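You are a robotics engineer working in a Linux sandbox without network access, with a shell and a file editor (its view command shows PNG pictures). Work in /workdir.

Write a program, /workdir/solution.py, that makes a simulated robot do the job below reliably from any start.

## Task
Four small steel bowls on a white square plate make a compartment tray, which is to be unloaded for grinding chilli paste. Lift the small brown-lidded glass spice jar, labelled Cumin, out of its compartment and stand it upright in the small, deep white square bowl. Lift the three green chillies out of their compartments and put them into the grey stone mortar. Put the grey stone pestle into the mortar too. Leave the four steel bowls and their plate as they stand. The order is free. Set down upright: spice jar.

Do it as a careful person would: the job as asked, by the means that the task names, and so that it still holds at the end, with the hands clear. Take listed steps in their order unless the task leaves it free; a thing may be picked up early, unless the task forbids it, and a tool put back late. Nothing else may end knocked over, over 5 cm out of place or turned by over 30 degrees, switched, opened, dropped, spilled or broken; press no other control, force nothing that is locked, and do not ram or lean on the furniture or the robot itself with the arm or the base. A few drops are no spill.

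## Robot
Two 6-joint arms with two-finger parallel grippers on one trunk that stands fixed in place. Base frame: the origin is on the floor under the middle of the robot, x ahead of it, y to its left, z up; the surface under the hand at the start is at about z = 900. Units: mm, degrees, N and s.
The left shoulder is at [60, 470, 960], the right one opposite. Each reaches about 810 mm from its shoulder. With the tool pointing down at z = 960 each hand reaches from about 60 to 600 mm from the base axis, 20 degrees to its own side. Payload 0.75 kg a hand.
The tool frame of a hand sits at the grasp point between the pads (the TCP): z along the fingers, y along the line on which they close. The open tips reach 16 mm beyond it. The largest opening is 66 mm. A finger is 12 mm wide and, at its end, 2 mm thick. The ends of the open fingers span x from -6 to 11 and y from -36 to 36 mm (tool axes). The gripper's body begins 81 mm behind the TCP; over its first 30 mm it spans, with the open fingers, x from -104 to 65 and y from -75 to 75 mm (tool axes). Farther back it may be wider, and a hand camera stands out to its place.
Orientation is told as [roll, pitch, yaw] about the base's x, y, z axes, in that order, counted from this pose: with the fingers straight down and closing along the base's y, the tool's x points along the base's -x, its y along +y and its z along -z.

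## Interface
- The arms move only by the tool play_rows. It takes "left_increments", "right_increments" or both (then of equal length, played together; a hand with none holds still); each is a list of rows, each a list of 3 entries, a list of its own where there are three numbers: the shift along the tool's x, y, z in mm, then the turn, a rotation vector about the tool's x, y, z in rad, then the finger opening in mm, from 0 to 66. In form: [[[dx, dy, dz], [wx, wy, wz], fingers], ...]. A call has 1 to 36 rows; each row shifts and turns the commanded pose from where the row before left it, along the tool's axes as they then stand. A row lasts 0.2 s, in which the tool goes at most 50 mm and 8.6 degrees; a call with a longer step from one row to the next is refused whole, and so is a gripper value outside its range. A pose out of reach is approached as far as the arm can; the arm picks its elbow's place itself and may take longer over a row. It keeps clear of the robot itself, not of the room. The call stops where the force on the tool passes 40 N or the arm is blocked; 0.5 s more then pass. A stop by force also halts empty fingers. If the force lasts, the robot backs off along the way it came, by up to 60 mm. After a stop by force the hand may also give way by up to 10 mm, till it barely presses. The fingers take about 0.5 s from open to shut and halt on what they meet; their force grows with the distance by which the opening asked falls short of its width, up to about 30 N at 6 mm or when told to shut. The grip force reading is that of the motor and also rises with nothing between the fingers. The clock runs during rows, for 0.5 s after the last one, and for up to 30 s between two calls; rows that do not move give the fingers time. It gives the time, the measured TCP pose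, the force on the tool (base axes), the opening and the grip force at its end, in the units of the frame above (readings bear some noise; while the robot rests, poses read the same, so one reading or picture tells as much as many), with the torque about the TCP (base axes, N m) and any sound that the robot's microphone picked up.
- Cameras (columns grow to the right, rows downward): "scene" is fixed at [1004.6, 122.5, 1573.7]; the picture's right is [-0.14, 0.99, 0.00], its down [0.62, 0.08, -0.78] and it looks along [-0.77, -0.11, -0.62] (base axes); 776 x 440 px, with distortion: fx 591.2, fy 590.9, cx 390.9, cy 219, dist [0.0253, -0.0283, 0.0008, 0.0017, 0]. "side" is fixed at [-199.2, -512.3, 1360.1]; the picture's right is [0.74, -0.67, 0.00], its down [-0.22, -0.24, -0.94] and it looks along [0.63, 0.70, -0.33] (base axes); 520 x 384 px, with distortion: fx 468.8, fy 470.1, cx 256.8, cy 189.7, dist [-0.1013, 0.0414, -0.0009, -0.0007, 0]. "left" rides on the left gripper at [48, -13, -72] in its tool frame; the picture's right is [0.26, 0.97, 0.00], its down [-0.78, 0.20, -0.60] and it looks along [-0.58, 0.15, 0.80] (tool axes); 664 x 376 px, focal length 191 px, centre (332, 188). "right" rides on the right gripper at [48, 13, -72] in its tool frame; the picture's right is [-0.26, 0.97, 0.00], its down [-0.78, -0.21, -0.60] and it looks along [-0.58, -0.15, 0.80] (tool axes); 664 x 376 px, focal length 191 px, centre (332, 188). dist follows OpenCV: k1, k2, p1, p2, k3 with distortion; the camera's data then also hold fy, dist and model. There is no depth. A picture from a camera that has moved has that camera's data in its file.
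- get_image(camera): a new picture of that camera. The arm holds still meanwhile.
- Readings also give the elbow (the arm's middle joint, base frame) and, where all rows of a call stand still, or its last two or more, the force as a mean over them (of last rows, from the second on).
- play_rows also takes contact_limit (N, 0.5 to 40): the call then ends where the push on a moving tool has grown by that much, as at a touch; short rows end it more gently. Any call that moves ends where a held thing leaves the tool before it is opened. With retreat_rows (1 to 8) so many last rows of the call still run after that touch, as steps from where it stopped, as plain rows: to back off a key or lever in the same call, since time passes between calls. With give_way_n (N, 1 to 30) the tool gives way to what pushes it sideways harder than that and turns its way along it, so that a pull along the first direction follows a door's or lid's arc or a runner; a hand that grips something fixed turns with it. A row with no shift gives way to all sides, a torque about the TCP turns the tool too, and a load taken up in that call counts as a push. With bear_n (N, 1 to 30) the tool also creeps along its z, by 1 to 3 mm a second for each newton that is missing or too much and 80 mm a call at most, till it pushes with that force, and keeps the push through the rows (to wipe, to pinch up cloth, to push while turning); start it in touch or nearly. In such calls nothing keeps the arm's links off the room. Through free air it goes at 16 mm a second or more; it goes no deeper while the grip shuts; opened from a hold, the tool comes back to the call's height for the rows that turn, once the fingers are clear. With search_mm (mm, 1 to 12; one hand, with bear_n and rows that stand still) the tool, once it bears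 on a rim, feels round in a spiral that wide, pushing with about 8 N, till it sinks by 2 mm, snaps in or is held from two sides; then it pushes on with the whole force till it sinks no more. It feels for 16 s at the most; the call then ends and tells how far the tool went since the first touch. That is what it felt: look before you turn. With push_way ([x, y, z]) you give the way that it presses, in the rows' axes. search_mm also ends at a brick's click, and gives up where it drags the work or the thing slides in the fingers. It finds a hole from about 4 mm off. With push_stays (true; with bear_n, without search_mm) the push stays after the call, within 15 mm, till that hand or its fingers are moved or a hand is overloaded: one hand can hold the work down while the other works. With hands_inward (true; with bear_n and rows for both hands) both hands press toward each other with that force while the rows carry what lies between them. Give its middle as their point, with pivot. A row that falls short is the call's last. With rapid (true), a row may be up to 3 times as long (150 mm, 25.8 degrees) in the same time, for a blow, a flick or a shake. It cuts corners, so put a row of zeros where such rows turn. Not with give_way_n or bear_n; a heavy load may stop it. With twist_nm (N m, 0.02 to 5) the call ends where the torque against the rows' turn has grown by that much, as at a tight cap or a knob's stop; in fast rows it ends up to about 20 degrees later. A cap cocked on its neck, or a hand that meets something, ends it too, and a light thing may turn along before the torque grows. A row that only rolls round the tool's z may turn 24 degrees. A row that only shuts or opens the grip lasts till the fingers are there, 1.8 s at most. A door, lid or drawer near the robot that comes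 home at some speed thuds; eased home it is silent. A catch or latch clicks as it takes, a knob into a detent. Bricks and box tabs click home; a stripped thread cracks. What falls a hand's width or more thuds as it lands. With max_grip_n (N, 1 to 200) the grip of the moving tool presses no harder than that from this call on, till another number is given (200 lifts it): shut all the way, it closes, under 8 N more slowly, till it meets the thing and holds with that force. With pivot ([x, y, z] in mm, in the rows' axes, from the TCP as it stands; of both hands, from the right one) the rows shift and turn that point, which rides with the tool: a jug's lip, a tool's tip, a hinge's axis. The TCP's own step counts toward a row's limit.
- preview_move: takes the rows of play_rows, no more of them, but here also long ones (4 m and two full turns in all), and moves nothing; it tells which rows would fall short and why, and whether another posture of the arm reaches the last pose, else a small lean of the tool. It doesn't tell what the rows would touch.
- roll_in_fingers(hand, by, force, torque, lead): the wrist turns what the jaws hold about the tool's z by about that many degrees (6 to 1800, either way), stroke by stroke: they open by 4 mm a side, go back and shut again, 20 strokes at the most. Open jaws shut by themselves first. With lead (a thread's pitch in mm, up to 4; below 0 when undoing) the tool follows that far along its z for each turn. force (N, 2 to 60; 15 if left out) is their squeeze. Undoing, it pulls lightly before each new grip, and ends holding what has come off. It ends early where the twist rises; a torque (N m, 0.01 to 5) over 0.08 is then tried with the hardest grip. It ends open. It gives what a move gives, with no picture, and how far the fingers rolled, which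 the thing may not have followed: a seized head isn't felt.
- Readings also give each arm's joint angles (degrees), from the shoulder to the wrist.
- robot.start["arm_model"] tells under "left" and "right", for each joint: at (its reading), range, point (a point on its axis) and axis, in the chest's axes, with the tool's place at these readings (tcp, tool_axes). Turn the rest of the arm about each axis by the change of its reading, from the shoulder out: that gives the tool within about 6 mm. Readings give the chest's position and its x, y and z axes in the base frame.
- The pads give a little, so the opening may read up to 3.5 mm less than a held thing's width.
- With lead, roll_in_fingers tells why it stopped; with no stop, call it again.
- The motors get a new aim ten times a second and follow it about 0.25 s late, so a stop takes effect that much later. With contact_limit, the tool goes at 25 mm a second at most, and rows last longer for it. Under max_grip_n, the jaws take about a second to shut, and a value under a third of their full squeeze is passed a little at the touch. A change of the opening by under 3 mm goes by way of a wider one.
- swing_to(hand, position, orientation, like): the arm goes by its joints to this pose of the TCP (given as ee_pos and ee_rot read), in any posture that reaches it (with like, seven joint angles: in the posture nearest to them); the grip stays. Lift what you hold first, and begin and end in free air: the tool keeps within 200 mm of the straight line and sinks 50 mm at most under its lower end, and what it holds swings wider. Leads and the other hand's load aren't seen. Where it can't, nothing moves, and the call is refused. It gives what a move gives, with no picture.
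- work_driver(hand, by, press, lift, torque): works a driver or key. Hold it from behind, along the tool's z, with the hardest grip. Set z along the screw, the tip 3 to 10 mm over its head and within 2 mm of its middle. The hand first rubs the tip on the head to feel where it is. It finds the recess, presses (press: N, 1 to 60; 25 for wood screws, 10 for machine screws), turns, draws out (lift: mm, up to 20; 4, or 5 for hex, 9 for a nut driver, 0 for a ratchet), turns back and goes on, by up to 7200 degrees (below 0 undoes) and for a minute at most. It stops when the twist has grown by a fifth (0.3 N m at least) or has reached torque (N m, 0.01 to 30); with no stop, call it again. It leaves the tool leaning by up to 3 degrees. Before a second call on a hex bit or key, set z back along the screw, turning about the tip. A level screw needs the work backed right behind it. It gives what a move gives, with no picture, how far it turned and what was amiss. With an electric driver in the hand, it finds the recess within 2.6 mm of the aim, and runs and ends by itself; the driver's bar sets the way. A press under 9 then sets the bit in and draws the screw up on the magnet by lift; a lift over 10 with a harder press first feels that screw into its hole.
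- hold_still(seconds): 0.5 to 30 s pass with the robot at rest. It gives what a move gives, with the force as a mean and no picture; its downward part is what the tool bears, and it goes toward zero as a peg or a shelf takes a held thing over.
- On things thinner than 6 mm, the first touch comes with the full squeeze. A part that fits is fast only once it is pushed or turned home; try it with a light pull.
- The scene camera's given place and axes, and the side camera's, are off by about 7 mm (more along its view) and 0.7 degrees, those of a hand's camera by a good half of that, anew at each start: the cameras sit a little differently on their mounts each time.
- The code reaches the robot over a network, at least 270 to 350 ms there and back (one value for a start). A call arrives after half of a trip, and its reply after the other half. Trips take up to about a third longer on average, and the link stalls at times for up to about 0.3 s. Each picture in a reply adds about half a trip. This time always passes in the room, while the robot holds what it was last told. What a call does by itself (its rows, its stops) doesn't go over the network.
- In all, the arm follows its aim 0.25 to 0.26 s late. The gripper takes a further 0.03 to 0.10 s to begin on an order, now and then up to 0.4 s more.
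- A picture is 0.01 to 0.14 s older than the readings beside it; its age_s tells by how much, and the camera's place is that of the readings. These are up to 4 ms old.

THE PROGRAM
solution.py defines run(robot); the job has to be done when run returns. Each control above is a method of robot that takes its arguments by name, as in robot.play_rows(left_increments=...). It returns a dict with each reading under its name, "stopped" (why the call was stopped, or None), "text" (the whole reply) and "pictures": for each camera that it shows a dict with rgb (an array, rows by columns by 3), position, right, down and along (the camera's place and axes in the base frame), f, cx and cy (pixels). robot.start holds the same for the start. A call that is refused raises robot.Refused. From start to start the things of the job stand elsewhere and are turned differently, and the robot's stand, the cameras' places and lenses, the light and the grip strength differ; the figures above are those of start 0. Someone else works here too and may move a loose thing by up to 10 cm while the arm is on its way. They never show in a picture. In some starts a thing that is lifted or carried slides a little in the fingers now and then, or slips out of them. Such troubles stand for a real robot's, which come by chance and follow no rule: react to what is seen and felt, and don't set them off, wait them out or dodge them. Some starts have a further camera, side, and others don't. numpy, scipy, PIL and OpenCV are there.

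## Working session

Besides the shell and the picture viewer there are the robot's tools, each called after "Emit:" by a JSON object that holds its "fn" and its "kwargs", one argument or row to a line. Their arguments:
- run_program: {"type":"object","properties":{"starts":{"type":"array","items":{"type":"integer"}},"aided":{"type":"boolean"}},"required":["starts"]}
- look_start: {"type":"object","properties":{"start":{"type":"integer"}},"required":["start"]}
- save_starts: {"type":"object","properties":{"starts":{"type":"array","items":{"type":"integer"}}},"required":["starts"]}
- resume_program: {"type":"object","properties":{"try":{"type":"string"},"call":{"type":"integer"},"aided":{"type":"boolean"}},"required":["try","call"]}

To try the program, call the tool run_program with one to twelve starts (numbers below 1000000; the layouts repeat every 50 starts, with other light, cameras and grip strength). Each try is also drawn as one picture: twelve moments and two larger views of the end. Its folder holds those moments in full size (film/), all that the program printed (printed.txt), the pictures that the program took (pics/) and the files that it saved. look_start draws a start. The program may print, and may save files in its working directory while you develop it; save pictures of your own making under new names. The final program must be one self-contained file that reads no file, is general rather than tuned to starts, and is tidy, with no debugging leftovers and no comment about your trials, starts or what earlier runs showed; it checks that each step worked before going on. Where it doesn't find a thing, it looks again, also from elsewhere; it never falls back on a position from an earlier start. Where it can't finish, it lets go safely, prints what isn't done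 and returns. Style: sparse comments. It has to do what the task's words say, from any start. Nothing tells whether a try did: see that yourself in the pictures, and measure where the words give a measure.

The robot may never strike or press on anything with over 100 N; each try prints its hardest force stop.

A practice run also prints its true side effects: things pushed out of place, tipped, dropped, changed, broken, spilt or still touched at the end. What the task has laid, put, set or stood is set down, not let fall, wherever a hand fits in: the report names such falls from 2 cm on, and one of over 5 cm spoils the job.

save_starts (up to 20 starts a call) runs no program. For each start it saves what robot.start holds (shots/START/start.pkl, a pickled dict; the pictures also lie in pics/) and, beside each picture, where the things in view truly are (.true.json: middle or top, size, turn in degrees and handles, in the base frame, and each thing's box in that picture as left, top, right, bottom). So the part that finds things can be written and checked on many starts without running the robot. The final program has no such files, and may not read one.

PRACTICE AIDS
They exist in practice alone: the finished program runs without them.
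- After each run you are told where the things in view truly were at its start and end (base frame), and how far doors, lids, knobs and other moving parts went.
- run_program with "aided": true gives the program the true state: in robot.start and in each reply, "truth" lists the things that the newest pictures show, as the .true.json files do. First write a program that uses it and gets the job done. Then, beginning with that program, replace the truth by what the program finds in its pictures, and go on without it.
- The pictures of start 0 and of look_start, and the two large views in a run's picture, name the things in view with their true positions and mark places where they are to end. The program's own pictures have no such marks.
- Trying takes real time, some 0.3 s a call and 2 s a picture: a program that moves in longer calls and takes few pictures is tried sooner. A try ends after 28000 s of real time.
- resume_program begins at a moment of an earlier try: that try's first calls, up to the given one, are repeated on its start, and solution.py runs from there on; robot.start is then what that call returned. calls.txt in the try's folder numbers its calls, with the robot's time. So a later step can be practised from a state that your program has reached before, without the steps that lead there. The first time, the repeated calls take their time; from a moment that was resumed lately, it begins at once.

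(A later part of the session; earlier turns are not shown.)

```bash
cd /workdir && cat src/a_geometry.py src/b_arm.py src/c_eye.py
```

```text
"""Unload the compartment tray: jar into the square bowl, chillies and pestle into the mortar.

Lengths are in mm and angles in degrees, in the base frame unless named otherwise.
"""
from collections import namedtuple
from contextlib import suppress
from copy import copy
from functools import cached_property
from itertools import product

import cv2
import numpy as np
from scipy.ndimage import distance_transform_edt, gaussian_filter, map_coordinates, maximum_filter
from scipy.optimize import least_squares
from scipy.spatial.transform import Rotation

COUNTER = 900.0
UP = np.array([0.0, 0.0, 1.0])
OPEN = 66.0


class Setback(Exception):
    """A step did not work out; the scene has to be looked at again."""


# ---------------------------------------------------------------- geometry

def rot(axes, angles):
    return Rotation.from_euler(axes, angles, degrees=True).as_matrix()


def spin(vector):
    return Rotation.from_rotvec(vector).as_matrix()


def norm(v):
    return np.linalg.norm(v, axis=-1)


def unit(v):
    return v / np.maximum(norm(v), 1e-9)[..., None]


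def lattice(*values):
    return np.stack(np.meshgrid(*values, indexing="ij"), -1).reshape(-1, len(values)).astype(float)


def heading(azimuth, elevation=0.0):
    a, e = np.broadcast_arrays(np.radians(azimuth), np.radians(elevation))
    return np.stack([np.cos(a) * np.cos(e), np.sin(a) * np.cos(e), np.sin(e)], -1)


def angle_between(a, b):
    return np.abs((a - b + 180) % 360 - 180)


def frame_along(axis):
    x = unit(np.cross(np.where(np.abs(axis[..., 2:]) < 0.9, UP, [0.0, 1.0, 0.0]), axis))
    return np.stack([x, np.cross(axis, x), axis], -1)


def sample(image, pixels, outside=0.0):
    return map_coordinates(image, [pixels[..., 1], pixels[..., 0]], order=1, cval=outside)


class Shape:
    """A (radius, height) outline swept round the z axis, or round a rectangle if `core` is given."""
    CELL, MARGIN = 0.5, 50.0

    def __init__(self, outline, core=(0.0, 0.0)):
        self.outline, self.core = np.array(outline, float), np.array(core, float)
        self.low, self.high = self.outline[:, 1].min(), self.outline[:, 1].max()
        self.radius = self.outline[:, 0].max() - self.core.min() + norm(self.core)
        self.origin = np.array([0.0, self.low - self.MARGIN])
        size = (self.outline.max(0) + self.MARGIN - self.origin) / self.CELL
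        solid = np.zeros(size[::-1].astype(int), np.uint8)
        cv2.fillPoly(solid, [np.round((self.outline - self.origin) / self.CELL).astype(np.int32)], 1)
        field = distance_transform_edt(1 - solid) - distance_transform_edt(solid) + solid
        self.field = cv2.GaussianBlur(field * self.CELL, (0, 0), 0.8)

    def distance(self, local):
        d = np.abs(local[..., :2]) - self.core
        radius = norm(np.maximum(d, 0)) + np.minimum(d.max(-1), 0) + self.core.min()
        cells = (np.stack([radius, local[..., 2]], -1) - self.origin) / self.CELL
        inside = np.clip(cells, 0, np.array(self.field.shape[::-1]) - 1)
        return sample(self.field, inside) + norm(cells - inside) * self.CELL

    def width_at(self, height):
        return 2 * self.CELL * np.sum(self.field[int((height - self.origin[1]) / self.CELL)] < 0)

    @cached_property
    def surface(self):
        run = np.r_[0, np.cumsum(norm(np.diff(self.outline, axis=0)))]
        at = np.union1d(run, np.arange(0, run[-1], 12.0))
        radius, height = (np.interp(at, run, column)[:, None, None] for column in self.outline.T)
        ring = heading(np.arange(15, 360, 30))
        points = ring * (radius - self.core.min()) + np.sign(ring) * np.r_[self.core, 0] + UP * height
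        return points.reshape(-1, 3)


SHAPES = {
    "chilli": Shape([(0, -65), (2.2, -57), (4, -45), (5.7, -30), (6.9, -15), (7.6, 0), (7.8, 15),
                     (7.8, 34), (5, 41), (2, 45), (2, 58), (0, 58)]),
    "pestle": Shape([(0, -75.5), (9, -75.5), (12.5, -71), (13.2, -65), (13.4, -10), (13.8, 0), (16.3, 20),
                     (19.5, 48), (17.5, 60), (14, 70), (8, 75.5), (0, 75.5)]),
    "jar": Shape([(0, -51.5), (21.5, -51.5), (21.5, 21), (17, 31), (19.5, 33.5), (19.5, 51.5), (0, 51.5)]),
    "mortar": Shape([(0, 0), (42, 0), (45, 15), (58, 35), (64, 60), (63, 88), (61, 90), (52, 90), (50, 86),
                     (46, 50), (36, 31), (22, 22), (0, 21)]),
    "bunch": Shape([(0, 80), (55, 80), (74, 100), (72, 125), (58, 146), (0, 146)]),  # chillies in the mortar
    "bowl": Shape([(0, 0), (38, 0), (56, 53), (62, 54), (62, 57), (53, 57), (36, 3), (0, 3)], (47.5, 42)),
    "compartment": Shape([(0, 0), (29, 0), (37, 37), (40, 37), (40, 40), (35, 40), (27, 7), (0, 7)]),
    "plate": Shape([(97, 0), (104, 0), (113.5, 14), (113.5, 17), (108, 17)], (100, 94)),
}


def bow(station):
    return np.minimum(((station + 8) / 50) ** 2, 2)


class Thing:
    """A shape at one pose or at many. A rod's own z runs to its thick end, the jar's to its lid."""

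    def __init__(self, kind, centre, frame=np.eye(3), bend=(0.0, 0.0)):
        self.kind, self.shape = kind, SHAPES[kind]
        self.centre, self.frame, self.bend = np.array(centre, float), np.array(frame), np.array(bend, float)

    @property
    def axis(self):
        return self.frame[..., 2]

    def point(self, station):
        return self.centre + station * self.axis + bow(station) * np.sum(self.frame[..., :2] * self.bend, -1)

    def reversed(self):
        return Thing(self.kind, self.centre, self.frame * [1, -1, -1], self.bend * [1, -1])

    def __getitem__(self, index):
        return Thing(self.kind, self.centre[index], self.frame[index], self.bend)

    def varied(self, changes):
        """One or many copies, each changed by a shift, a rotation vector in degrees and a bend."""
        return Thing(self.kind, self.centre + changes[..., :3], spin(np.radians(changes[..., 3:6])) @ self.frame,
                     self.bend + changes[..., 6:])

    def moved(self, shift, turn):
        return Thing(self.kind, shift + turn @ self.centre, turn @ self.frame, self.bend)

    def local(self, points):
        local = (points - self.centre) @ self.frame
        if self.bend.any():
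            local[..., :2] -= self.bend * bow(local[..., 2:])
        return local

    def distance(self, points):
        return self.shape.distance(self.local(points))

    def surface(self):
        return self.centre + self.shape.surface @ self.frame.T


# ---------------------------------------------------------------- arms

UPPER_ARM, FOREARM, HAND, ELBOW_KINK = 305.86, 300.0, 199.74, 11.23
DOWN = np.diag([-1.0, 1.0, -1.0])
JOINT_LOW = np.array([-110, -60, 45, -60, -30, -168])  # with a straighter elbow, friction reads as a collision
JOINT_HIGH = np.array([110, 64, 150, 60, 122, 168])


def joint_lag(q, play):
    """How far the soft joints rest behind their command; `play`, from -1 to 1, tells which way they last turned."""
    upper, forearm, hand = np.sin(np.radians([q[1] + ELBOW_KINK, q[1] + q[2], q[1] + q[2] + q[4]]))
    weight = 0.76 * upper + 0.38 * forearm
    return play * [0.1, 0.55 + 0.6 * weight, 0.4, 0, 0.24, 0.12] - [0, 1.6 * weight, 0.4, 0, 0.2 * hand, 0]


def hand_spheres(side, opening):
    """The hand as spheres (x, y, z, radius) in its tool frame, camera first; the fingers lie ahead of z = -75."""
    spheres = [(54, 14 * side, -80, 12), (38, 14 * side, -88, 6), (-83, 0, -108, 30)]
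    spheres += [(0, 0, z, 34) for z in (-130, -165, -200)]
    spheres += [(s * (30 - abs(y) / 5), y, z, 3) for s, y, z in product((-1, 1), range(-72, 73, 24), (-81, -103))]
    for z, back, front in ((16, -2, 7), (8, -5, 9), (0, -7, 11), (-12, -11, 14), (-28, -17, 17),
                           (-45, -23, 24), (-68, -20, 18)):
        faces = (0.09 * (16 - z), min(2 + 0.45 * (16 - z), 27))
        spheres += [(x, s * (opening / 2 + y), z, 0) for s, x, y in product((-1, 1), (back, front), faces)]
    return np.array(spheres, float)


class Arm:
    """Kinematics and motion of one arm. Joint angles are the true ones: reading plus `offset`."""

    def __init__(self, robot, name):
        self.robot, self.name = robot, name
        self.side = 1 if name == "right" else -1
        self.signs = np.array([self.side, 1, 1, self.side, 1, self.side])
        start = robot.start
        self.shoulder = np.add(start["arm_model"][name]["point"][1], start["chest position"])
        self.offset, self.drift = np.zeros(6), np.zeros(3)
        self.read(start)
        self.play, self.trim = np.zeros(6), np.zeros(6)
        self.grip, self.load, self.taken_at, self.command = OPEN, None, None, None

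    def read(self, reply):
        self.read_joints = np.delete(reply[self.name + "_joint angles"], 2) * self.signs
        self.read_pose = np.array(reply[self.name + "_ee_pos"], float), rot("xyz", reply[self.name + "_ee_rot"]) @ DOWN
        self.opening = reply[self.name + "_grip_width"]
        self.force = np.array(reply[self.name + "_force"], float)

    @property
    def joints(self):
        return self.read_joints + self.offset

    @property
    def pose(self):
        return self.corrected(self.read_joints, *self.read_pose)

    @property
    def holding(self):
        return self.load is not None and self.opening > 2.5

    def check_hold(self):
        if not self.holding:
            raise Setback(f"the {self.load.kind} has slipped from the fingers")

    def corrected(self, read_joints, position, frame):
        p0, r0 = self.forward(read_joints)
        p1, r1 = self.forward(read_joints + self.offset)
        return p1 + r1 @ r0.T @ (position + self.drift - p0), r1 @ r0.T @ frame

    def take(self, thing):
        position, frame = self.pose
        self.load = thing.moved(-frame.T @ position, frame.T)

    def displace(self, shift):
        self.shoulder, self.drift = self.shoulder + shift, self.drift + shift

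    def chain(self, q):
        """The joints' axes, a point on each of them, and the tool's frame."""
        waist = rot("z", q[0])
        forearm = waist @ rot("y", q[1] + q[2])
        tool = forearm @ rot("ZYZ", q[3:])
        elbow = self.shoulder + waist @ rot("y", q[1] + ELBOW_KINK) @ UP * UPPER_ARM
        wrist = elbow + forearm[:, 2] * FOREARM
        axes = [UP, waist[:, 1], waist[:, 1], forearm[:, 2], forearm @ rot("z", q[3])[:, 1], tool[:, 2]]
        return np.array(axes), np.array([self.shoulder, self.shoulder, elbow, wrist, wrist, wrist]), tool

    def forward(self, q):
        _, points, tool = self.chain(q)
        return points[-1] + tool[:, 2] * HAND, tool

    def inverse(self, position, frame):
        """Joint angles for one or many tool poses, and whether they lie within the arm's range."""
        wrist = position - frame[..., 2] * HAND - self.shoulder
        span = np.clip(norm(wrist), 50, UPPER_ARM + FOREARM - 0.01)
        waist = np.degrees(np.arctan2(wrist[..., 1], wrist[..., 0]))
        upper = np.degrees(np.arccos(unit(wrist)[..., 2])
                           - np.arccos((UPPER_ARM ** 2 + span ** 2 - FOREARM ** 2) / (2 * UPPER_ARM * span)))
        fold = np.degrees(np.arccos((span ** 2 - UPPER_ARM ** 2 - FOREARM ** 2) / (2 * UPPER_ARM * FOREARM)))
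        m = rot("zy", np.stack([-waist, -upper - fold], -1)) @ frame
        twist = (np.degrees(np.arctan2(m[..., 1, 2], m[..., 0, 2])) + 90) % 180 - 90
        m = rot("zy", np.stack([-twist, 0 * twist], -1)) @ m
        q = np.stack([waist, upper - ELBOW_KINK, fold + ELBOW_KINK, twist,
                      np.degrees(np.arctan2(m[..., 0, 2], m[..., 2, 2])),
                      np.degrees(np.arctan2(m[..., 1, 0], m[..., 1, 1]))], -1)
        return q, np.all((q > JOINT_LOW) & (q < JOINT_HIGH), -1)

    def bearing(self, point):
        d = point - self.shoulder
        return np.degrees(np.arctan2(d[..., 1], d[..., 0]))

    def raised(self, q, height):
        """The same posture swung up about the shoulder, which never leaves the arm's reach."""
        lever = norm((self.forward(q)[0] - self.shoulder)[:2])
        return q - np.degrees(height / lever) * np.eye(6)[1]

    def shifted(self, q, shift):
        position, frame = self.forward(q)
        moved, reached = self.inverse(position + shift, frame)
        smooth = reached and moved[2] > min(q[2], 54) and np.abs(moved - q)[3] < 20
        return moved if smooth else self.raised(q, norm(shift))

    def body(self, q):
        """Spheres (x, y, z, radius) that fill the hand and the forearm."""
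        position, frame = self.forward(q)
        hand = hand_spheres(self.side, self.opening)
        forearm = np.linspace(*self.chain(q)[1][2:4], 8)
        return np.r_[np.c_[position + hand[:, :3] @ frame.T, hand[:, 3]], np.c_[forearm, [40] * 8]]

    def call(self, control, **arguments):
        """Use a control of the robot; returns False if the arm fell short of a pose."""
        try:
            reply = control(**arguments)
        except self.robot.Refused as refusal:
            self.command = self.pose_for(self.joints)
            raise Setback(f"the {self.name} arm refused a move: {refusal}") from None
        self.read(reply)
        if reply["stopped"]:
            self.command = None
            raise Setback(f"the {self.name} arm {reply['stopped']}")
        return "out of reach" not in reply["text"]

    def play_rows(self, rows, **options):
        return all(self.call(self.robot.play_rows, **{self.name + "_increments": rows[i:i + 36]}, **options)
                   for i in range(0, len(rows), 36))

    def set_grip(self, opening, wait=1, **options):
        self.grip = float(np.clip(opening, 0, OPEN))
        self.play_rows([[[0, 0, 0], [0, 0, 0], self.grip]] * wait, **options)

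    def pose_for(self, q):
        """The pose to command so that the joints come to rest at `q`."""
        position, frame = self.forward(q - self.offset + joint_lag(q, self.play) + self.trim)
        return position - self.drift, frame

    def swing(self, q):
        """Go a short way by the joints alone, which also makes the commanded pose known."""
        self.command = position, frame = self.pose_for(q)
        self.call(self.robot.swing_to, hand=self.name, position=position.tolist(),
                  orientation=Rotation.from_matrix(frame @ DOWN).as_euler("xyz", degrees=True).tolist(),
                  like=np.insert((q - self.offset) * self.signs, 2, 0).tolist())

    def move(self, *waypoints, step=36.0, free=True):
        """Go through joint waypoints, easing in and out; returns by how much the tool misses the last one."""
        path = np.array([self.joints, *waypoints])
        lever = max(norm(self.forward(q)[0] - self.shoulder) for q in path)
        cost = np.radians([lever, lever, 480, 290, 290, 290])
        run = np.r_[0, np.cumsum(norm(np.diff(path, axis=0) * cost) + 1e-6)]
        count = int(np.ceil(run[-1] / step)) + 2
        pace = np.minimum(np.minimum(np.arange(count), np.arange(count)[::-1]) + 0.6, 2.5)
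        self.trace(np.stack([np.interp(np.cumsum(pace) / pace.sum() * run[-1], run, column) for column in path.T], -1))
        miss = self.pose[0] - self.forward(path[-1])[0]
        if free:
            if norm(miss) > 22:
                raise Setback(f"something holds the {self.name} arm back")
            self.trim = np.clip(self.trim + (path[-1] - self.joints) * [0.8, 0.8, 0.8, 0, 0.8, 0], -1.2, 1.2)
        return miss

    def trace(self, path):
        if self.command is None:
            self.swing(self.joints)
        rows = []
        for last, q in zip([self.joints, *path], path):
            self.play = np.clip(self.play + (q - last) / 0.4, -1, 1)
            rows += self.rows_to(*self.pose_for(q))
        if not self.play_rows(rows + [[[0, 0, 0], [0, 0, 0], self.grip]]):  # rows may fail at a straight wrist
            reached = np.argmin([norm(self.forward(q)[0] - self.pose[0]) for q in path])
            past = next((i for i in range(reached + 1, len(path)) if abs(path[i, 4]) > 5), len(path) - 1)
            self.swing(path[past])
            if past < len(path) - 1:
                self.trace(path[past + 1:])

    def rows_to(self, position, frame):
        start, axes = self.command
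        turn = Rotation.from_matrix(axes.T @ frame).as_rotvec()
        count = int(max(norm(position - start) / 48, np.degrees(norm(turn)) / 8.3)) + 1
        self.command = position, frame
        return [[((position - start) @ axes @ spin(turn * i / count) / count).tolist(),
                 (turn / count).tolist(), self.grip] for i in range(count)]


# ---------------------------------------------------------------- hand cameras

# Corners of a finger in the tool frame, y counted outward from its pad; the first five span its straight edges.
FINGER = np.array([(6.9, 0.1, 16), (-2.1, 0.1, 15.8), (-24.4, 6.1, -49.4), (17.2, 21.6, -29.9), (8.4, 0, 15.1),
                   (19, 5, -36), (-20, 7, -58), (24, 6, -42), (24, 26, -42), (23, 7, -54), (23, 27, -54),
                   (18, 7, -72), (18, 27, -72), (-20, 7, -75)])
FINGER_PARTS = ([0, 1, 2, 3, 4, 5, 6], [2, 5, 6, 7, 8, 9, 10, 11, 12, 13])
FINGER_EDGES = ((3, 4, 14), (0, 1, 4), (1, 2, 14))


class Eye:
    """A hand's camera. It calibrates its arm from the room's straight edges and itself from the fingers."""

    def __init__(self, arm):
        self.arm = arm
        picture = arm.robot.start["pictures"][arm.name]
        self.lens = np.array([48.2, 12.8 * arm.side, -72.4])
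        self.axes = np.array([[-0.2562 * arm.side, 0.9666, 0], [-0.7756, -0.2056 * arm.side, -0.5968],
                              [-0.5769, -0.1529 * arm.side, 0.8024]])
        self.focal, self.middle = picture["f"], np.array([picture["cx"], picture["cy"]]) - 0.5
        self.shift, self.skew = np.zeros(3), np.zeros(2)
        self.cast, self.white = np.zeros(3), 230.0

    def aimed_at(self, point, distance, tilt, roll=0):
        """Joint angles that show a point clear of the fingers, with the hand tilted more if it has to be."""
        sight = distance * unit(self.axes[2] - 0.52 * self.axes[1]) + self.lens
        position = np.array(point, float)
        for angle in range(tilt, 90, 4):
            for _ in range(3):
                frame = rot("ZYZ", [self.arm.bearing(position), 180 - angle, roll])
                position = point - frame @ sight
            q, reached = self.arm.inverse(position, frame)
            if reached and q[2] > 58:
                return q
        raise Setback(f"the {self.arm.name} hand cannot look that far")

    def pixels(self, in_tool, shift=None):
        q = (in_tool - self.lens - (self.shift if shift is None else shift)) @ self.axes.T
        return q[..., :2] / np.maximum(q[..., 2:], 3) * self.focal + self.middle

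    def calibrate_joints(self, views, room):
        arm, edges = self.arm, []
        for view in views:
            axes, _, tool = arm.chain(view.read_joints)
            edges.append((np.c_[axes.T, tool[:, :2]], *edge_planes(view.picture, view.clear_of_fingers(14))))
        prior = np.diag(np.radians([1, 1.5, 2, 2.5, 2.5, 3, 0.25, 0.25]) ** -2.0)
        for reach in (400, 500):
            position = arm.shoulder + [reach, 0, 0]
            axes, points, _ = arm.chain(arm.inverse(position, DOWN)[0])
            lever = np.c_[np.cross(axes, position - points).T, np.zeros((3, 2))]
            prior += lever.T @ lever / 5.0 ** 2
        x = np.zeros(8)
        for slack in np.r_[np.geomspace(0.1, 0.004, 18), [0.004] * 10]:
            hessian, gradient = prior.copy(), prior @ x
            for basis, normals, noise in edges:
                turned = normals @ spin(basis @ x).T
                nearest = room.T[np.abs(turned @ room).argmin(1)]
                miss = np.sum(turned * nearest, 1)
                slope = np.cross(turned, nearest) @ basis
                variance = noise ** 2 + slack ** 2
                weight = 1 / variance / (1 + miss ** 2 / variance / 2) ** 2
                hessian += (slope * weight[:, None]).T @ slope
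                gradient += slope.T @ (weight * miss)
            x -= np.linalg.solve(hessian, gradient)
        arm.offset, self.skew = np.degrees(x[:6]), np.degrees(x[6:])

    def calibrate_mount(self, views):
        image = cv2.GaussianBlur(np.mean([view.picture["rgb"] for view in views], (0, 3)), (0, 0), 1)
        points, tangents = [], []
        for side, (a, b, count) in product((-1, 1), FINGER_EDGES):
            corners = (FINGER + [0, (OPEN + 0.3) / 2, 0]) * [1, side, 1]
            points += list(corners[a] + np.linspace(0.1, 0.88, count)[:, None] * (corners[b] - corners[a]))
            tangents += [0.01 * side * (corners[b] - corners[a])] * count
        best = np.zeros(3)
        for span, count in ((11, 23), (1.5, 13)):
            shifts = best + lattice(*[np.linspace(-span, span, count)] * 3)[:, None]
            at = self.pixels(np.array(points), shifts)
            out = 1.5 * unit(self.pixels(np.add(points, tangents), shifts) - at)[..., ::-1] * [-1, 1]
            contrast = np.tanh((sample(image, at + out) - sample(image, at - out)) / 60)
            best = shifts[contrast.sum(1).argmax(), 0]
        self.shift = best

    def calibrate_colour(self, views):
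        pixels = np.concatenate([view.picture["rgb"][view.clear_of_fingers(5) > 0][::9] for view in views])
        logs = np.log(pixels + 8.0)
        self.cast = np.median(logs - logs.mean(1, keepdims=True), 0)
        self.white = np.clip(np.percentile(pixels.mean(1), 96), 150, 250)


def picture_axes(picture):
    return np.array([picture["right"], picture["down"], picture["along"]], float)


def edge_planes(picture, usable=None):
    """For each straight edge in a picture: the normal of its plane through the lens, and its noise."""
    grey = cv2.GaussianBlur(cv2.cvtColor(picture["rgb"], cv2.COLOR_RGB2GRAY), (0, 0), 0.6)
    detector = cv2.createLineSegmentDetector(cv2.LSD_REFINE_STD, 1.0, 0.6, 0.6)
    found = detector.detect(cv2.resize(grey, None, fx=1.5, fy=1.5, interpolation=cv2.INTER_CUBIC))[0]
    if found is None:
        return np.zeros((0, 3)), np.zeros(0)
    ends = (found.reshape(-1, 2, 2).astype(float) + 0.5) / 1.5
    length = norm(ends[:, 0] - ends[:, 1])
    keep = length > 10
    if usable is not None:
        keep &= sample(usable, ends.mean(1)) > 0.5
    matrix = np.array([[picture["f"], 0, picture["cx"]], [0, picture.get("fy", picture["f"]), picture["cy"]],
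                       [0, 0, 1]], float)
    flat = cv2.undistortPoints(ends.reshape(-1, 1, 2), matrix, np.array(picture.get("dist", [0] * 5), float))
    rays = np.insert(flat.reshape(-1, 2, 2), 2, 1.0, axis=2)[keep] @ picture_axes(picture)
    return unit(np.cross(rays[:, 0], rays[:, 1])), np.hypot(0.35 / length[keep], 0.003)


def room_frame(picture):
    """The directions of the room's walls, from a fixed camera; within its error they count as square."""
    normals, noise = edge_planes(picture)
    angles = np.arange(-45, 45, 0.25)
    miss = np.minimum(np.abs(heading(angles) @ normals.T), np.abs(heading(angles + 90) @ normals.T))
    angle = angles[(np.exp(-(miss / 0.02) ** 2) / noise).sum(1).argmax()]
    return rot("z", angle if abs(angle) > 2.5 else 0.0)


def ramp(x, low, high):
    return np.clip((x - low) / (high - low), 0, 1)


class View:
    """A hand camera's picture, placed by the latest calibration."""

    def __init__(self, eye, other_arm):
        self.eye, self.other_arm = eye, other_arm.body(other_arm.joints)
        self.picture = eye.arm.robot.get_image(camera=eye.arm.name)["pictures"][eye.arm.name]
        self.read_joints, self.read_pose, self.opening = eye.arm.read_joints, eye.arm.read_pose, eye.arm.opening
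        self.place()

    def place(self):
        eye, (p0, r0) = self.eye, self.read_pose
        p1, r1 = eye.arm.corrected(self.read_joints, p0, r0)
        self.position = p1 + r1 @ (r0.T @ (self.picture["position"] - p0) + eye.shift)
        self.axes = picture_axes(self.picture) @ r0 @ (r1 @ rot("xy", eye.skew)).T

    def project(self, points):
        q = (points - self.position) @ self.axes.T
        return q[..., :2] / np.maximum(q[..., 2:], 1e-3) * self.eye.focal + self.eye.middle

    def clear_of_fingers(self, margin):
        mask = np.ones(self.picture["rgb"].shape[:2], np.float32)
        for side, part in product((-1, 1), FINGER_PARTS):
            corners = self.eye.pixels((FINGER[part] + [0, self.opening / 2, 0]) * [1, side, 1])
            cv2.fillConvexPoly(mask, cv2.convexHull(np.round(corners).astype(np.int32)), 0)
        return cv2.erode(mask, np.ones((2 * margin + 1,) * 2, np.uint8))

    @cached_property
    def cues(self):
        """Maps from 0 to 1 of how much each pixel looks like a material; NaN where a hand is in the way."""
        rgb = cv2.GaussianBlur(self.picture["rgb"].astype(np.float32), (0, 0), 0.6)
        red, green, blue = (np.log(rgb + 8) - self.eye.cast).transpose(2, 0, 1)
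        hue = (red - green) / np.maximum(red - blue, 0.05)
        grey = rgb.mean(2) / np.float32(self.eye.white)
        brown = ramp(red - blue + 0.2 * grey, 0.27, 0.47) * ramp(hue, 0.15, 0.25) * ramp(hue, 0.72, 0.62)
        disc = cv2.getStructuringElement(cv2.MORPH_ELLIPSE, (7, 7))
        upper, lower = (cv2.morphologyEx(grey, way, disc) for way in (cv2.MORPH_CLOSE, cv2.MORPH_OPEN))
        grain = cv2.medianBlur(np.log((upper + 0.18) / (lower + 0.18)), 5)
        light = ramp(upper + 0.8 * np.minimum(grain, 0.2), 0.22, 0.75)
        glazed = cv2.dilate(ramp(lower - grain, 0.58, 0.78), np.ones((5, 5), np.uint8))
        leafy = np.minimum(green - red, 0.6 * (green - blue)) * np.exp(green / 2)
        leafy = ramp(leafy / np.maximum(0.42 * cv2.dilate(leafy, disc), 1), 0.55, 1.45)
        leafy, brown, lid = (cv2.morphologyEx(image, cv2.MORPH_CLOSE, disc[1:-1, 1:-1])
                             for image in (leafy, brown, brown * ramp(hue, 0.39, 0.46)))
        maps = {"green": leafy, "brown": brown, "lid": lid,
                "light": np.maximum(light, brown), "white": ramp(grey, 0.4, 0.8),
                "stone": light * ramp(grain, -0.055, 0.07) * (1 - np.max([glazed, leafy, brown], 0))}
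        clear = self.clear_of_fingers(3)
        for sphere in self.other_arm:
            sight = sphere[:3] - self.position
            outline = sphere[:3] + (sphere[3] + 14) * heading(np.arange(0, 360, 30)) @ frame_along(unit(sight)).T
            if sight @ self.axes[2] > sphere[3] + 30:
                cv2.fillConvexPoly(clear, self.project(outline).astype(np.int32), 0)
        return {name: np.where(clear, image, np.nan).astype(np.float32) for name, image in maps.items()}

    def past(self, obstacles, thing):
        """This view with those parts of a thing blanked out that lie behind obstacles."""
        points = np.array([thing.point(s) for s in np.arange(thing.shape.low + 6, thing.shape.high - 5, 6)])
        rays = points[:, None] + unit(self.position - points)[:, None] * np.arange(12, 170, 3)[:, None]
        hidden = points[np.min([other.distance(rays).min(1) for other in obstacles], 0) < 0]
        if not len(hidden):
            return self
        view, clear = copy(self), np.ones(self.picture["rgb"].shape[:2], np.uint8)
        for point in hidden:
            radius = (thing.shape.radius + 5) * self.eye.focal / norm(point - self.position)
            cv2.circle(clear, np.clip(self.project(point), -999, 9999).astype(int).tolist(), int(radius) + 1, 0, -1)
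        view.cues = {name: np.where(clear, self.cues[name], np.float32("nan")) for name in PROBES[thing.kind]}
        return view

    def cue_at(self, name, points):
        pixels = np.clip(self.project(points), -9, 9999).astype(np.float32).reshape(-1, 2)
        table = np.resize(pixels, (len(pixels) // 1024 + 1, 1024, 2))
        values = cv2.remap(self.cues[name], table, None, cv2.INTER_LINEAR, borderValue=np.nan)
        return values.ravel()[:len(pixels)].reshape(points.shape[:-1])
```

```bash
cd /workdir && cat src/d_see.py src/e_plan.py
```

```text
# ---------------------------------------------------------------- finding things

def ring(height, radius, angles, ball=0.0):
    return [(height, radius, ball, angle) for angle in angles]


def flanks(kind, stations, shade=0.0):
    return [probe for s in stations for probe in ring(s, SHAPES[kind].width_at(s) / 2 - shade, (0, 180))]


# Points on each silhouette, by cue: a ring's height and radius, a ball rolled along it, and the
# direction round the line of sight in which the silhouette is met (90 is along the thing's axis).
PROBES = {
    "chilli": {"green": flanks("chilli", (-52, -42, -31, -20, -9, 2, 13, 23, 33, 48))
               + ring(-56, 0, (250, 290), 3) + ring(35, 0, (40, 140), 7.5)},
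    "pestle": dict.fromkeys(("stone", "light"), flanks("pestle", range(-62, 51, 16), 1.0)
                            + ring(-68, 6, (230, 270, 310), 7.5) + ring(56, 0, (35, 70, 110, 145), 19.3)),
    "jar": {"lid": ring(50.5, 19, range(0, 181, 60)) + ring(34.5, 19, range(180, 361, 60)),
            "brown": ring(50.5, 19, (30, 90, 150)) + flanks("jar", (46, 38), 0.5) + flanks("jar", (12, 6), 2)
            + ring(1.5, 19.5, (225, 270, 315)),
            "light": flanks("jar", (-12, -34)) + ring(-50, 21, (240, 300))},
    "mortar": {"stone": ring(89, 64, range(0, 360, 12)) + ring(47, 14, range(190, 351, 16), 46)},
    "bowl": {"white": np.arange(0, 360, 12)},
}
# The cue that marks a thing, its blob's radius, the blob's station and the heights at which it may lie.
MARKS = {"chilli": ("green", 8, 15, range(908, 1005, 8)), "pestle": ("light", 17, 40, (919,)),
         "jar": ("lid", 17, 42, range(921, 1002, 10))}
UPRIGHT = np.cos(np.radians(7))
STANDING = np.array([1, 1, 0, 0, 0, 1, 0, 0.0])
FREEDOM = {"chilli": np.array([1, 1, 1, 1, 1, 1, 0.5, 0.5]), "pestle": np.array([1, 1, 1, 1, 1, 1, 0, 0.0]),
           "jar": np.array([1, 1, 1, 1, 1, 1, 0, 0.0]), "mortar": STANDING, "bowl": STANDING}


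def silhouette(poses, probes, viewpoint):
    """For many poses of a thing: points on its silhouette, the outward directions, and the depth of material."""
    centre, axis = poses.centre[:, None], poses.axis[:, None]
    if poses.kind == "bowl":
        corner = np.clip(heading(probes) * 75, [-47.5, -42, 0], [47.5, 42, 0])
        outward = unit(heading(probes) * 75 - corner)
        turn = poses.frame.transpose(0, 2, 1)
        return centre + (corner + 20 * outward + 56 * UP) @ turn, outward @ turn, 20.0
    height, radius, ball, angle = np.array(probes).T[..., None]
    middle = centre + height * axis
    if poses.bend.any():
        middle = middle + bow(height) * np.sum(poses.frame[..., :2] * poses.bend[..., None, :], -1)[:, None]
    sight = unit(middle - viewpoint)
    across = unit(np.cross(sight, axis))
    outward = np.cos(np.radians(angle)) * across + np.sin(np.radians(angle)) * np.cross(across, sight)
    spoke = unit(outward - np.sum(outward * axis, -1, keepdims=True) * axis)
    return middle + radius * spoke + ball * outward, outward, radius + ball


def evidence(poses, view, slack):
    """For many poses: how well the silhouette is borne out, and how much of it is in view, both per probe."""
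    contrasts = []
    for cue, probes in PROBES[poses.kind].items():
        points, outward, depth = silhouette(poses, probes, view.position)
        margin = slack + 1.2 * norm(points - view.position)[..., None] / view.eye.focal
        inside = view.cue_at(cue, points - np.minimum(margin, depth) * outward)
        outside = view.cue_at(cue, points + margin * outward)
        if poses.kind in ("pestle", "mortar"):
            contrasts.append(inside - outside - (cue == "light") * outside ** 2)
        else:
            contrasts.append(inside - outside - 0.5 * (1 - inside))
    if poses.kind == "pestle":  # it is told by its grain before a light ground, by its lightness before a dark one
        contrasts = np.where(np.greater(*np.nansum(contrasts, 2))[:, None], *contrasts)
    else:
        contrasts = np.concatenate(contrasts, 1)
    return np.nansum(contrasts, 1) / contrasts.shape[1], np.isfinite(contrasts).mean(1)


def nearness(view, point):
    return min((300 / norm(point - view.position)) ** 2, 2)


def support(poses, views, slack):
    """Evidence summed over views. A view that speaks against a pose counts as nothing: it may be obstructed."""
    return sum(np.maximum(evidence(poses, view, slack), 0) * nearness(view, poses.centre.mean(0)) for view in views)


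def match(poses, views, slack):
    contrast, seen = support(poses, views, slack)
    return contrast / (seen + 0.4)


def judge(thing, view):
    """How well the visible part of a thing matches a view, and how much of it that is."""
    contrast, seen = np.ravel(evidence(thing.varied(np.zeros((1, 8))), view, 2.0))
    return contrast / max(seen, 0.1), seen


def refine(thing, views, spread, slack=3.0, loyalty=0.002):
    """Fit a pose to the views by the cross-entropy method. `spread` holds the ways and amounts it may be off."""
    views = [view for view in views if judge(thing, view)[1] > 0.2]
    if not views:
        return thing, 0.0
    shares = [judge(thing, view)[1] for view in views]
    ways = np.diag(spread)[spread > 0] if spread.ndim == 1 else spread
    mean, root = np.zeros(len(ways)), np.eye(len(ways))
    random = np.random.default_rng(0)
    for shrink in np.geomspace(1, 0.08, 9):
        trials = mean + random.standard_normal((30 * len(ways), len(ways))) @ root.T
        poses, strain, scores = thing.varied(trials @ ways), loyalty * np.sum(trials ** 2, 1), 0.0
        for view, share in zip(views, shares):
            contrast, seen = np.maximum(evidence(poses, view, slack * shrink), 0)
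            scores += share * nearness(view, thing.centre) * (contrast / np.maximum(seen, share) - strain)
        elite = trials[np.argsort(-scores)[:len(trials) // 8]] - mean
        root = np.linalg.cholesky(elite.T @ elite / len(elite) + (0.15 * shrink) ** 2 * np.eye(len(ways)))
        mean = mean + elite.mean(0)
    return thing.varied(mean @ ways), match(thing.varied(mean[None] @ ways), views, 1.5)[0]


def find_container(kind, views, middle=(470, 30), span=(240, 360)):
    """The best fit of the bowl or the mortar within a part of the counter, with its score."""
    x, y, yaw = lattice(*(np.arange(m - s, m + s + 1, 12) for m, s in zip(middle, span)),
                        range(0, 180, 30) if kind == "bowl" else [0]).T
    poses = Thing(kind, np.c_[x, y, 0 * x + COUNTER], rot("z", yaw[:, None]))
    scores, fits = match(poses, views, 8.0), []
    for _ in range(4):
        best = scores.argmax()
        scores[(norm(poses.centre - poses.centre[best]) < 30) & (np.abs(yaw - yaw[best]) < 45)] = -1
        fits.append(refine(poses[best], views, 7 * STANDING, 8.0))
    return max(fits, key=lambda pair: pair[1])


def blobs(kind, views, count):
    """Places where the views agree on a patch of the thing's colour and size."""
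    cue, radius, _, heights = MARKS[kind]
    cell = 4 if radius < 10 else 6
    xs, ys = np.arange(200, 720, cell), np.arange(-460, 520, cell)
    points = lattice(heights, xs, ys)[:, [1, 2, 0]]
    total, seen = 0.0, 0.7
    for view in views:
        values = view.cue_at(cue, points)
        total, seen = total + np.nan_to_num(values), seen + np.isfinite(values)
    volume = (total / seen).reshape(len(heights), len(xs), len(ys))
    inner, outer = (gaussian_filter(volume, np.array([0, k, k]) * radius / cell) for k in (0.55, 1.3))
    response = (inner - outer) * inner
    reach = int(max(radius, 24) / cell) | 1
    peaks = np.flatnonzero((response == maximum_filter(response, (5, reach, reach))) & (response > 0.01))
    return points[peaks[np.argsort(-response.ravel()[peaks])[:count]]]


def find(kind, views, count=1):
    """Search the whole counter for `count` things; returns separate fits with their scores, best first."""
    slopes = {"chilli": range(-40, 41, 20), "pestle": [2], "jar": (-20, 0, 25, 50, 70, 90)}[kind]
    slides = {"chilli": (-12, 5, 22), "pestle": range(-15, 101, 14), "jar": [0]}[kind]
    azimuth, slope, slide = lattice(range(0, 360, 10), slopes, slides).T
    frames = frame_along(heading(azimuth, slope))
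    offsets = frames[..., 2] * (slide[:, None] - MARKS[kind][2])
    slack = min(MARKS[kind][1] / 2, 8)
    rough = []
    for point in blobs(kind, views, 8 + 4 * count):
        poses = Thing(kind, point + offsets, frames)
        best = poses[support(poses, views, slack)[0].argmax()]
        rough.append((best, match(best[None], views, slack)[0]))
    rough = sorted(rough, key=lambda pair: -pair[1])[:2 + 2 * count]
    spread = 7 * (STANDING if kind == "pestle" else FREEDOM[kind])
    return separate([fit_either_way(thing, views, spread, slack) for thing, score in rough if score > 0.12])


def fit_either_way(thing, views, spread, slack):
    """Refine a pose and its likeliest rival, the rod reversed or the jar upright; returns the better one."""
    fit = refine(thing, views, spread, slack)
    if thing.kind == "jar":
        rival = refine(Thing("jar", fit[0].point(38) - 38 * UP), views, spread * (np.arange(8) < 3), slack)
        return rival if fit[0].axis[2] > UPRIGHT or rival[1] > 0.95 * fit[1] else fit
    rival = refine(fit[0].reversed(), views, spread, slack)
    return max(fit, rival, key=lambda pair: support(pair[0].varied(np.zeros((1, 8))), views, 0.5)[0])


def find_inside(kind, mortar, views):
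    """Rods that stand in the mortar and lean on its rim, with their scores."""
    azimuth, slope, aside, out = lattice(range(0, 360, 8), range(30, 81, 10), range(-24, 25, 12), range(20, 81, 10)).T
    axes = -heading(azimuth, slope)
    girth = SHAPES[kind].width_at(-20) / 2
    rest = mortar.centre + 52 * heading(azimuth + aside) + 89 * UP + girth * heading(azimuth, slope + 90)
    poses = Thing(kind, rest - (SHAPES[kind].low + out[:, None]) * axes, frame_along(axes))
    gap = mortar.distance(poses.point(55)) - SHAPES[kind].width_at(55) / 2
    poses = poses[(gap > -3) & (gap < 20) & (poses.point(55)[:, 2] > COUNTER + 15)]
    scores, fits = match(poses, views, 3.0), []
    for _ in range(5 if kind == "chilli" else 2):
        best = poses[scores.argmax()]
        scores[norm(poses.point(-35) - best.point(-35)) < 14] = -1
        fits.append(refine(best, [view.past([mortar], best) for view in views], 3 * FREEDOM[kind]))
    return separate(fits)


def slips(thing, pinch, frame):
    """Unit changes of a held thing: slide, sinking, droop and bend between the pads, then four ways sideways."""
    ways = np.zeros((8, 8))
    ways[[0, 1, 4], :3] = thing.axis, np.cross(thing.axis, frame[:, 1]), frame[:, 1]
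    ways[[5, 2, 6], :6] = np.c_[np.cross(np.radians(frame.T), thing.centre - pinch), frame.T]
    ways[[3, 7], 6:] = ways[[1, 4], :3] @ thing.frame[:, :2]
    return ways


def fit_from_aside(thing, ways, view):
    """Fit a held chilli within the plane between the pads, which its own hand's camera sees edge-on."""
    changes = lattice((-5, 0, 5), range(-40, 41, 4), range(-40, 41, 4))
    strain = np.sum((changes / (8, 10, 16)) ** 2, 1)
    best = changes[np.argmax(evidence(thing.varied(changes @ ways[:3]), view, 4.0)[0] - 0.002 * strain)]
    return refine(thing.varied(best @ ways[:3]), [view], 3 * ways[1:4], loyalty=0.01)[0]


def separate(fits):
    kept = []
    for thing, score in sorted(fits, key=lambda pair: -pair[1]):
        if all(np.percentile(other.distance(thing.surface()), 35) > 6 for other, _ in kept):
            kept.append((thing, score))
    return kept


def align(arms, landmarks, views):
    """Shift the arms' models so that both hands see the landmarks at the same places."""
    slopes, misses = [], []
    for (index, thing), view in product(enumerate(landmarks, len(arms)), views):
        if judge(thing, view)[1] < 0.7:
            continue
        seen = refine(thing, [view], np.array([9, 9, 0, 0, 0, 0, 0, 0.0]), 7)[0]
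        if judge(seen, view)[0] > 0.35:
            across = frame_along(unit(seen.point(50) - view.position))[:, :2].T
            signs = np.zeros(len(arms) + len(landmarks))
            signs[[arms.index(view.eye.arm), index]] = 1, -1
            slopes.append(np.kron(signs, across))
            misses.append(across @ (thing.centre - seen.centre))
    if not slopes:
        return
    doubt = np.ravel([(5, 5, 1.5)] * len(arms) + [(50, 50, 10 if t.kind == "jar" else 1.5) for t in landmarks])
    fit = least_squares(lambda x: np.r_[(np.array(slopes) @ x - misses).ravel() / 2, x / doubt], 0 * doubt,
                        loss="soft_l1", f_scale=1.5)
    for arm, shift in zip(arms, fit.x.reshape(-1, 3)):
        arm.displace(shift)


# ---------------------------------------------------------------- planning

CLUTTER = COUNTER + 40  # low dishes may stand anywhere, so only fingers go beneath this height
NEAR_RIM = COUNTER + 65
# Where along its length a thing may be held, and at what cost.
STATIONS = {"chilli": {-10: 0, -20: 3, 5: 3, 19: 4, 25: 12, -32: 45, 35: 45, -42: 90},
            "pestle": {-18: 0, -32: 2, 0: 10, -55: 20, 45: 25}, "jar": {12: 0, 0: 6, 42: 12}}
PINCH = {"chilli": (2.0, 0.0, 6.0), "pestle": (2.0, 0.0, 2.0), "jar": (2.0, 0.0, 3.0)}
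CONTAINER = {"jar": "bowl", "chilli": "mortar", "pestle": "mortar"}


def tray_under(things):
    """The steel bowls that carry these things, and the plate if all four are known."""
    spots = np.array([[*thing.centre[:2], COUNTER] for thing in things])
    tray = [Thing("compartment", spot) for spot in spots]
    if len(spots) == 4:
        corners = (spots - spots.mean(0)) @ [1, 1j, 0]
        tray.append(Thing("plate", spots.mean(0), rot("z", np.angle(-np.sum(corners ** 4), deg=True) / 4)))
    return tray


def clearance(spheres, positions, frames, obstacles, floor):
    """The least gap between the hand, at each of the given tool poses, and its surroundings."""
    points = positions[:, None] + spheres[:, :3] @ frames.transpose(0, 2, 1)
    gaps = points[..., 2] - floor
    for thing in obstacles:
        near = np.all(np.abs(points - thing.centre) < max(thing.shape.radius, thing.shape.high) + 55, -1)
        gaps[near] = np.minimum(gaps[near], thing.distance(points[near]))
    return (gaps - spheres[:, 3]).min(1)


def gape(width):
    return min(OPEN, width + (17 if width < 20 else 24))


def hand_frames(arm, poses, tilts, leans=(0,)):
    """Tool frames that close across rods at the given poses, as (pose index, frame, slant).

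    The slant is the angle from the tool's x to the rod's axis.
    """
    index, tilt, lean, flip = lattice(np.arange(len(poses.centre)), tilts, leans, (-1, 1)).T
    rods = poses[index.astype(int)]
    bearing = arm.bearing(rods.centre)
    z = unit(heading(bearing, tilt - 90) + np.tan(np.radians(lean))[:, None] * heading(bearing + 90))
    y = flip[:, None] * unit(np.cross(z, rods.axis) + 1e-6 * heading(bearing + 90))
    frame = np.stack([np.cross(y, z), y, z], -1)
    along = np.einsum("ni,nij->nj", rods.axis, frame)
    return index.astype(int), frame, np.degrees(np.arctan2(along[:, 2], along[:, 0]))


def postures(arm, position, frame, width, obstacles, floor=COUNTER):
    """Costs and joint angles of tool poses at which the fingers work on something of the given width."""
    spheres, shut = hand_spheres(arm.side, gape(width)), hand_spheres(arm.side, width)
    camera_track = spheres[0] - np.outer((12, 24, 36), (0, 0, 1, -0.15))
    spheres = np.r_[spheres, shut[shut[:, 2] > -1], camera_track]
    tips = position[:, 2] + (frame[:, 2] @ spheres[spheres[:, 2] > 7, :3].T).min(1)
    shortfall = np.maximum(floor + 1 - tips, 0)
    position = position + shortfall[:, None] * UP
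    q, keep = arm.inverse(position, frame)
    keep &= shortfall < 8
    floors = np.where(spheres[:, 2] < -75, CLUTTER, COUNTER - 12)
    groups = ("mortar", "bowl", "jar", "pestle"), ("compartment", "plate"), ("chilli", "bunch")
    firm, tray, soft = (clearance(spheres, position[keep], frame[keep],
                                  [thing for thing in obstacles if thing.kind in kinds], floors) for kinds in groups)
    cost = np.full(len(q), np.inf)
    cost[keep] = np.where((firm > 0) & (tray > -6), 0.7 * np.maximum(11 - firm, 0) ** 2
                          + 0.3 * np.maximum(12 - tray, 0) ** 2 + np.maximum(8 - soft, 0) ** 2 / 12, np.inf)
    return (cost + shortfall + (q[:, 3] / 20) ** 2 + (np.maximum(60 - q[:, 2], 0) / 5) ** 2
            + (q[:, 5] / 90) ** 2 + (frame[:, 2, 1] / 0.22) ** 2), q


def cheapest(arm, position, frame, costs, width, obstacles, limit=np.inf):
    """The best of many tool poses that have costs of their own, as (total cost, index, joint angles)."""
    best, order = (limit, None, None), np.argsort(costs)
    for part in (order[i:i + 2000] for i in range(0, len(order), 2000)):
        if costs[part[0]] >= best[0]:
            break
        cost, q = postures(arm, position[part], frame[part], width, obstacles)
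        cost += costs[part]
        if cost.min() < best[0]:
            best = cost.min(), part[cost.argmin()], q[cost.argmin()]
    return best


def holds(arm, poses, station, tilts, leans=(0,)):
    """Ways to hold a rod by its `station` at the given poses, as (pose index, position, frame, slant)."""
    ways = hand_frames(arm, poses, tilts, leans)
    index, frame, slant = (values[np.abs(np.sin(np.radians(ways[2]))) < 0.87] for values in ways)
    position = poses[index].point(station) - frame @ PINCH[poses.kind]
    position += 6 * frame[:, :, 1] * frame[:, 2:, 1]  # keeps a rolled hand's lower finger up
    return index, position, frame, slant


def gap_to(other, rods, above=COUNTER):
    """For many poses of a rod: the least gap to another thing, counting only the part above a level."""
    stations = np.arange(-50, 51, 10)
    points = np.array([rods.point(s) for s in stations])
    girth = np.array([[rods.shape.width_at(s) / 2] for s in stations])
    return np.where(points[..., 2] > above, other.distance(points) - girth, 50).min(0)


def goals(arm, kind, container, contents, lanes):
    """Poses, with their costs, in which a thing may be let go in its container.

    `lanes` are the bearings along which hands reach in later; no rod should lean that way.
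    """
    if kind == "jar":
        shifts = lattice((0, -6, 6), (0, -6, 6), [51.0])
        return (Thing(kind, container.centre + shifts @ container.frame.T, [np.eye(3)] * len(shifts)),
                2 * norm(shifts[:, :2]))
    if kind == "chilli":
        slopes, ends, spots, rest = (53, 60, 67, 75), (57, -68), (-14, 0, 14), 18
    else:
        slopes, ends, spots, rest = (48, 56, 64, 74, 85), [56], (-8, 0, 8), 40
    slope, end, swing, lift, ahead, aside = lattice(slopes, ends, range(0, 360, 30), (0, 7), spots, spots).T
    azimuth = arm.bearing(container.centre) + swing
    down = heading(azimuth, -slope)
    feet = ahead[:, None] * heading(azimuth) + aside[:, None] * heading(azimuth + 90) + (rest + lift)[:, None] * UP
    poses = Thing(kind, container.centre + feet - np.abs(end)[:, None] * down,
                  frame_along(np.sign(end)[:, None] * down))
    rim_gap = gap_to(container, poses, NEAR_RIM)
    costs = 2.2 * lift + np.where(rim_gap > 8, (rim_gap - 8) / 8, (8 - rim_gap) / 2.5) ** 2 + 25 * (end < 0)
    for other in contents:
        costs += (np.minimum(gap_to(other, poses), 0) / 7) ** 2
    for lane in lanes:
        costs += 25 * ramp(angle_between(azimuth, lane), 85, 35)
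    best = costs.reshape(-1, 9).argsort(1).argsort(1).ravel() < 6
    return poses[best], costs[best]


def resting_places(kind, obstacles, near_y):
    """For each of twelve directions: the best pose, with its cost, in which a thing may lie for a while."""
    front = min(thing.centre[0] for thing in obstacles)
    spots = lattice(front + np.arange(30, 181, 30), range(-420, 421, 30), [COUNTER + SHAPES[kind].radius - 2])
    if kind == "chilli":
        spots = np.array([*spots, *(thing.centre + 46 * UP for thing in obstacles if thing.kind == "compartment")])
    centres = np.repeat(spots, 12, 0)
    poses = Thing(kind, centres, frame_along(heading(30 * np.arange(len(centres)))))
    points = np.array([poses.point(s) for s in (-60, 0, 60)])
    costs = ((centres[:, 1] - near_y) / 100) ** 2 + ((centres[:, 0] - front) / 70) ** 2
    for thing in obstacles:
        on_counter, on_tray = {"compartment": (115, -9), "plate": (70, 0)}.get(thing.kind, (70, 45))
        margin = np.where(centres[:, 2] < CLUTTER, on_counter, on_tray)
        costs += (np.maximum(margin - thing.distance(points).min(0), 0) / 8) ** 2
    best = costs.reshape(-1, 12).argmin(0) * 12 + np.arange(12)
    return poses[best], costs[best]


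def plan_pick(arm, thing, places, obstacles, missed):
    """The best grasp that also allows one of the places, as (cost, station, joint angles)."""
    floor = max(COUNTER, thing.surface()[:, 2].min() - (12 if thing.centre[2] > COUNTER + 36 else 2))
    filled = [Thing("bunch", mortar.centre) for mortar in obstacles if mortar.kind == "mortar"
              and not juts_from(mortar, thing) and sum(juts_from(mortar, other) for other in obstacles) > 1]
    best = np.inf, None, None
    for station, reluctance in STATIONS[thing.kind].items():
        point, width = thing.point(station), thing.shape.width_at(station)
        _, position, frame, slant = holds(arm, thing[None], station, np.arange(-42, 80, 4), np.arange(-42, 43, 6))
        cost, q = postures(arm, position, frame, width, obstacles + filled, floor)
        cost += reluctance + (np.sin(np.radians(slant)) / 0.3) ** 2
        cost += sum(20 * ramp(norm(point - spot), 25, 8) for spot in missed)
        for other in (other for other in obstacles if other.kind == "chilli"):  # the pads might catch that one too
            cost += 150 * ramp(other.distance(point[None]), 22, 8)
        if cost.min() >= best[0]:
            continue
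        if thing.kind != "jar":  # the heavier end droops once the rod is lifted
            slant = slant + 0.35 * (8 - station) * np.cos(np.radians(slant))
        by_slant = np.where(angle_between(np.arange(360)[:, None], slant) < 2.5, cost, np.inf)
        index, position, frame, slant = holds(arm, places[0], station, np.arange(-10, 92, 4))
        slant = np.round(slant).astype(int)
        cost = places[1][index] + by_slant.min(1)[slant]
        total, chosen, _ = cheapest(arm, position, frame, cost, width, obstacles, best[0])
        if chosen is not None:
            best = total, station, q[by_slant[slant[chosen]].argmin()]
    return best


def plan_place(arm, places, obstacles, blocked=()):
    """Joint angles that bring the load, as it sits in the fingers, to the best of the places; or None."""
    load, (poses, costs) = arm.load, places
    index, frame, slant = hand_frames(arm, poses, np.arange(-20, 96, 3))
    mismatch = angle_between(slant, np.degrees(np.arctan2(load.axis[2], load.axis[0])))
    fitting = np.flatnonzero(mismatch < (10 if load.kind == "jar" else 32))
    if not len(fitting):
        return None
    keep, rise = lattice(fitting, (0, 5, 10)).astype(int).T
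    rods, frame = poses[index[keep]], frame[keep]
    foot = -52 * rods.axis[:, 2:]
    position = rods.point(foot) - np.einsum("nij,nj->ni", frame, load.point(foot)) + rise[:, None] * UP
    cost = costs[index[keep]] + (mismatch[keep] / 3) ** 2 + 3.5 * rise + 3 * norm(frame - arm.pose[1]).max(1)
    as_held = Thing(load.kind, position + frame @ load.centre, frame @ load.frame, load.bend)
    for mortar in (thing for thing in obstacles if thing.kind == "mortar"):
        cost += (np.maximum(7 - gap_to(mortar, as_held, NEAR_RIM), 0) / 2) ** 2
    for spot in blocked:
        cost += 25 * ramp(norm((position - spot)[:, :2]), 25, 0)
    return cheapest(arm, position, frame, cost, arm.opening + 1, obstacles)[2]


def is_placed(thing, container):
    if thing.kind == "jar":
        x, y, z = container.local(thing.point(-51))
        return thing.axis[2] > UPRIGHT and max(abs(x), abs(y)) < 32 and z < 16
    lowest = min((container.local(thing.point(s)) for s in (-50, 50)), key=lambda point: point[2])
    return norm(lowest[:2]) < 52 and lowest[2] < 76 and norm(container.local(thing.centre)[:2]) < 52


def juts_from(container, thing):
    x, y, z = container.local(thing.centre)
    return np.hypot(x, y) < 60 or (np.hypot(x, y) < 125 and z > 40 and abs(thing.axis[2]) > 0.3)
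```

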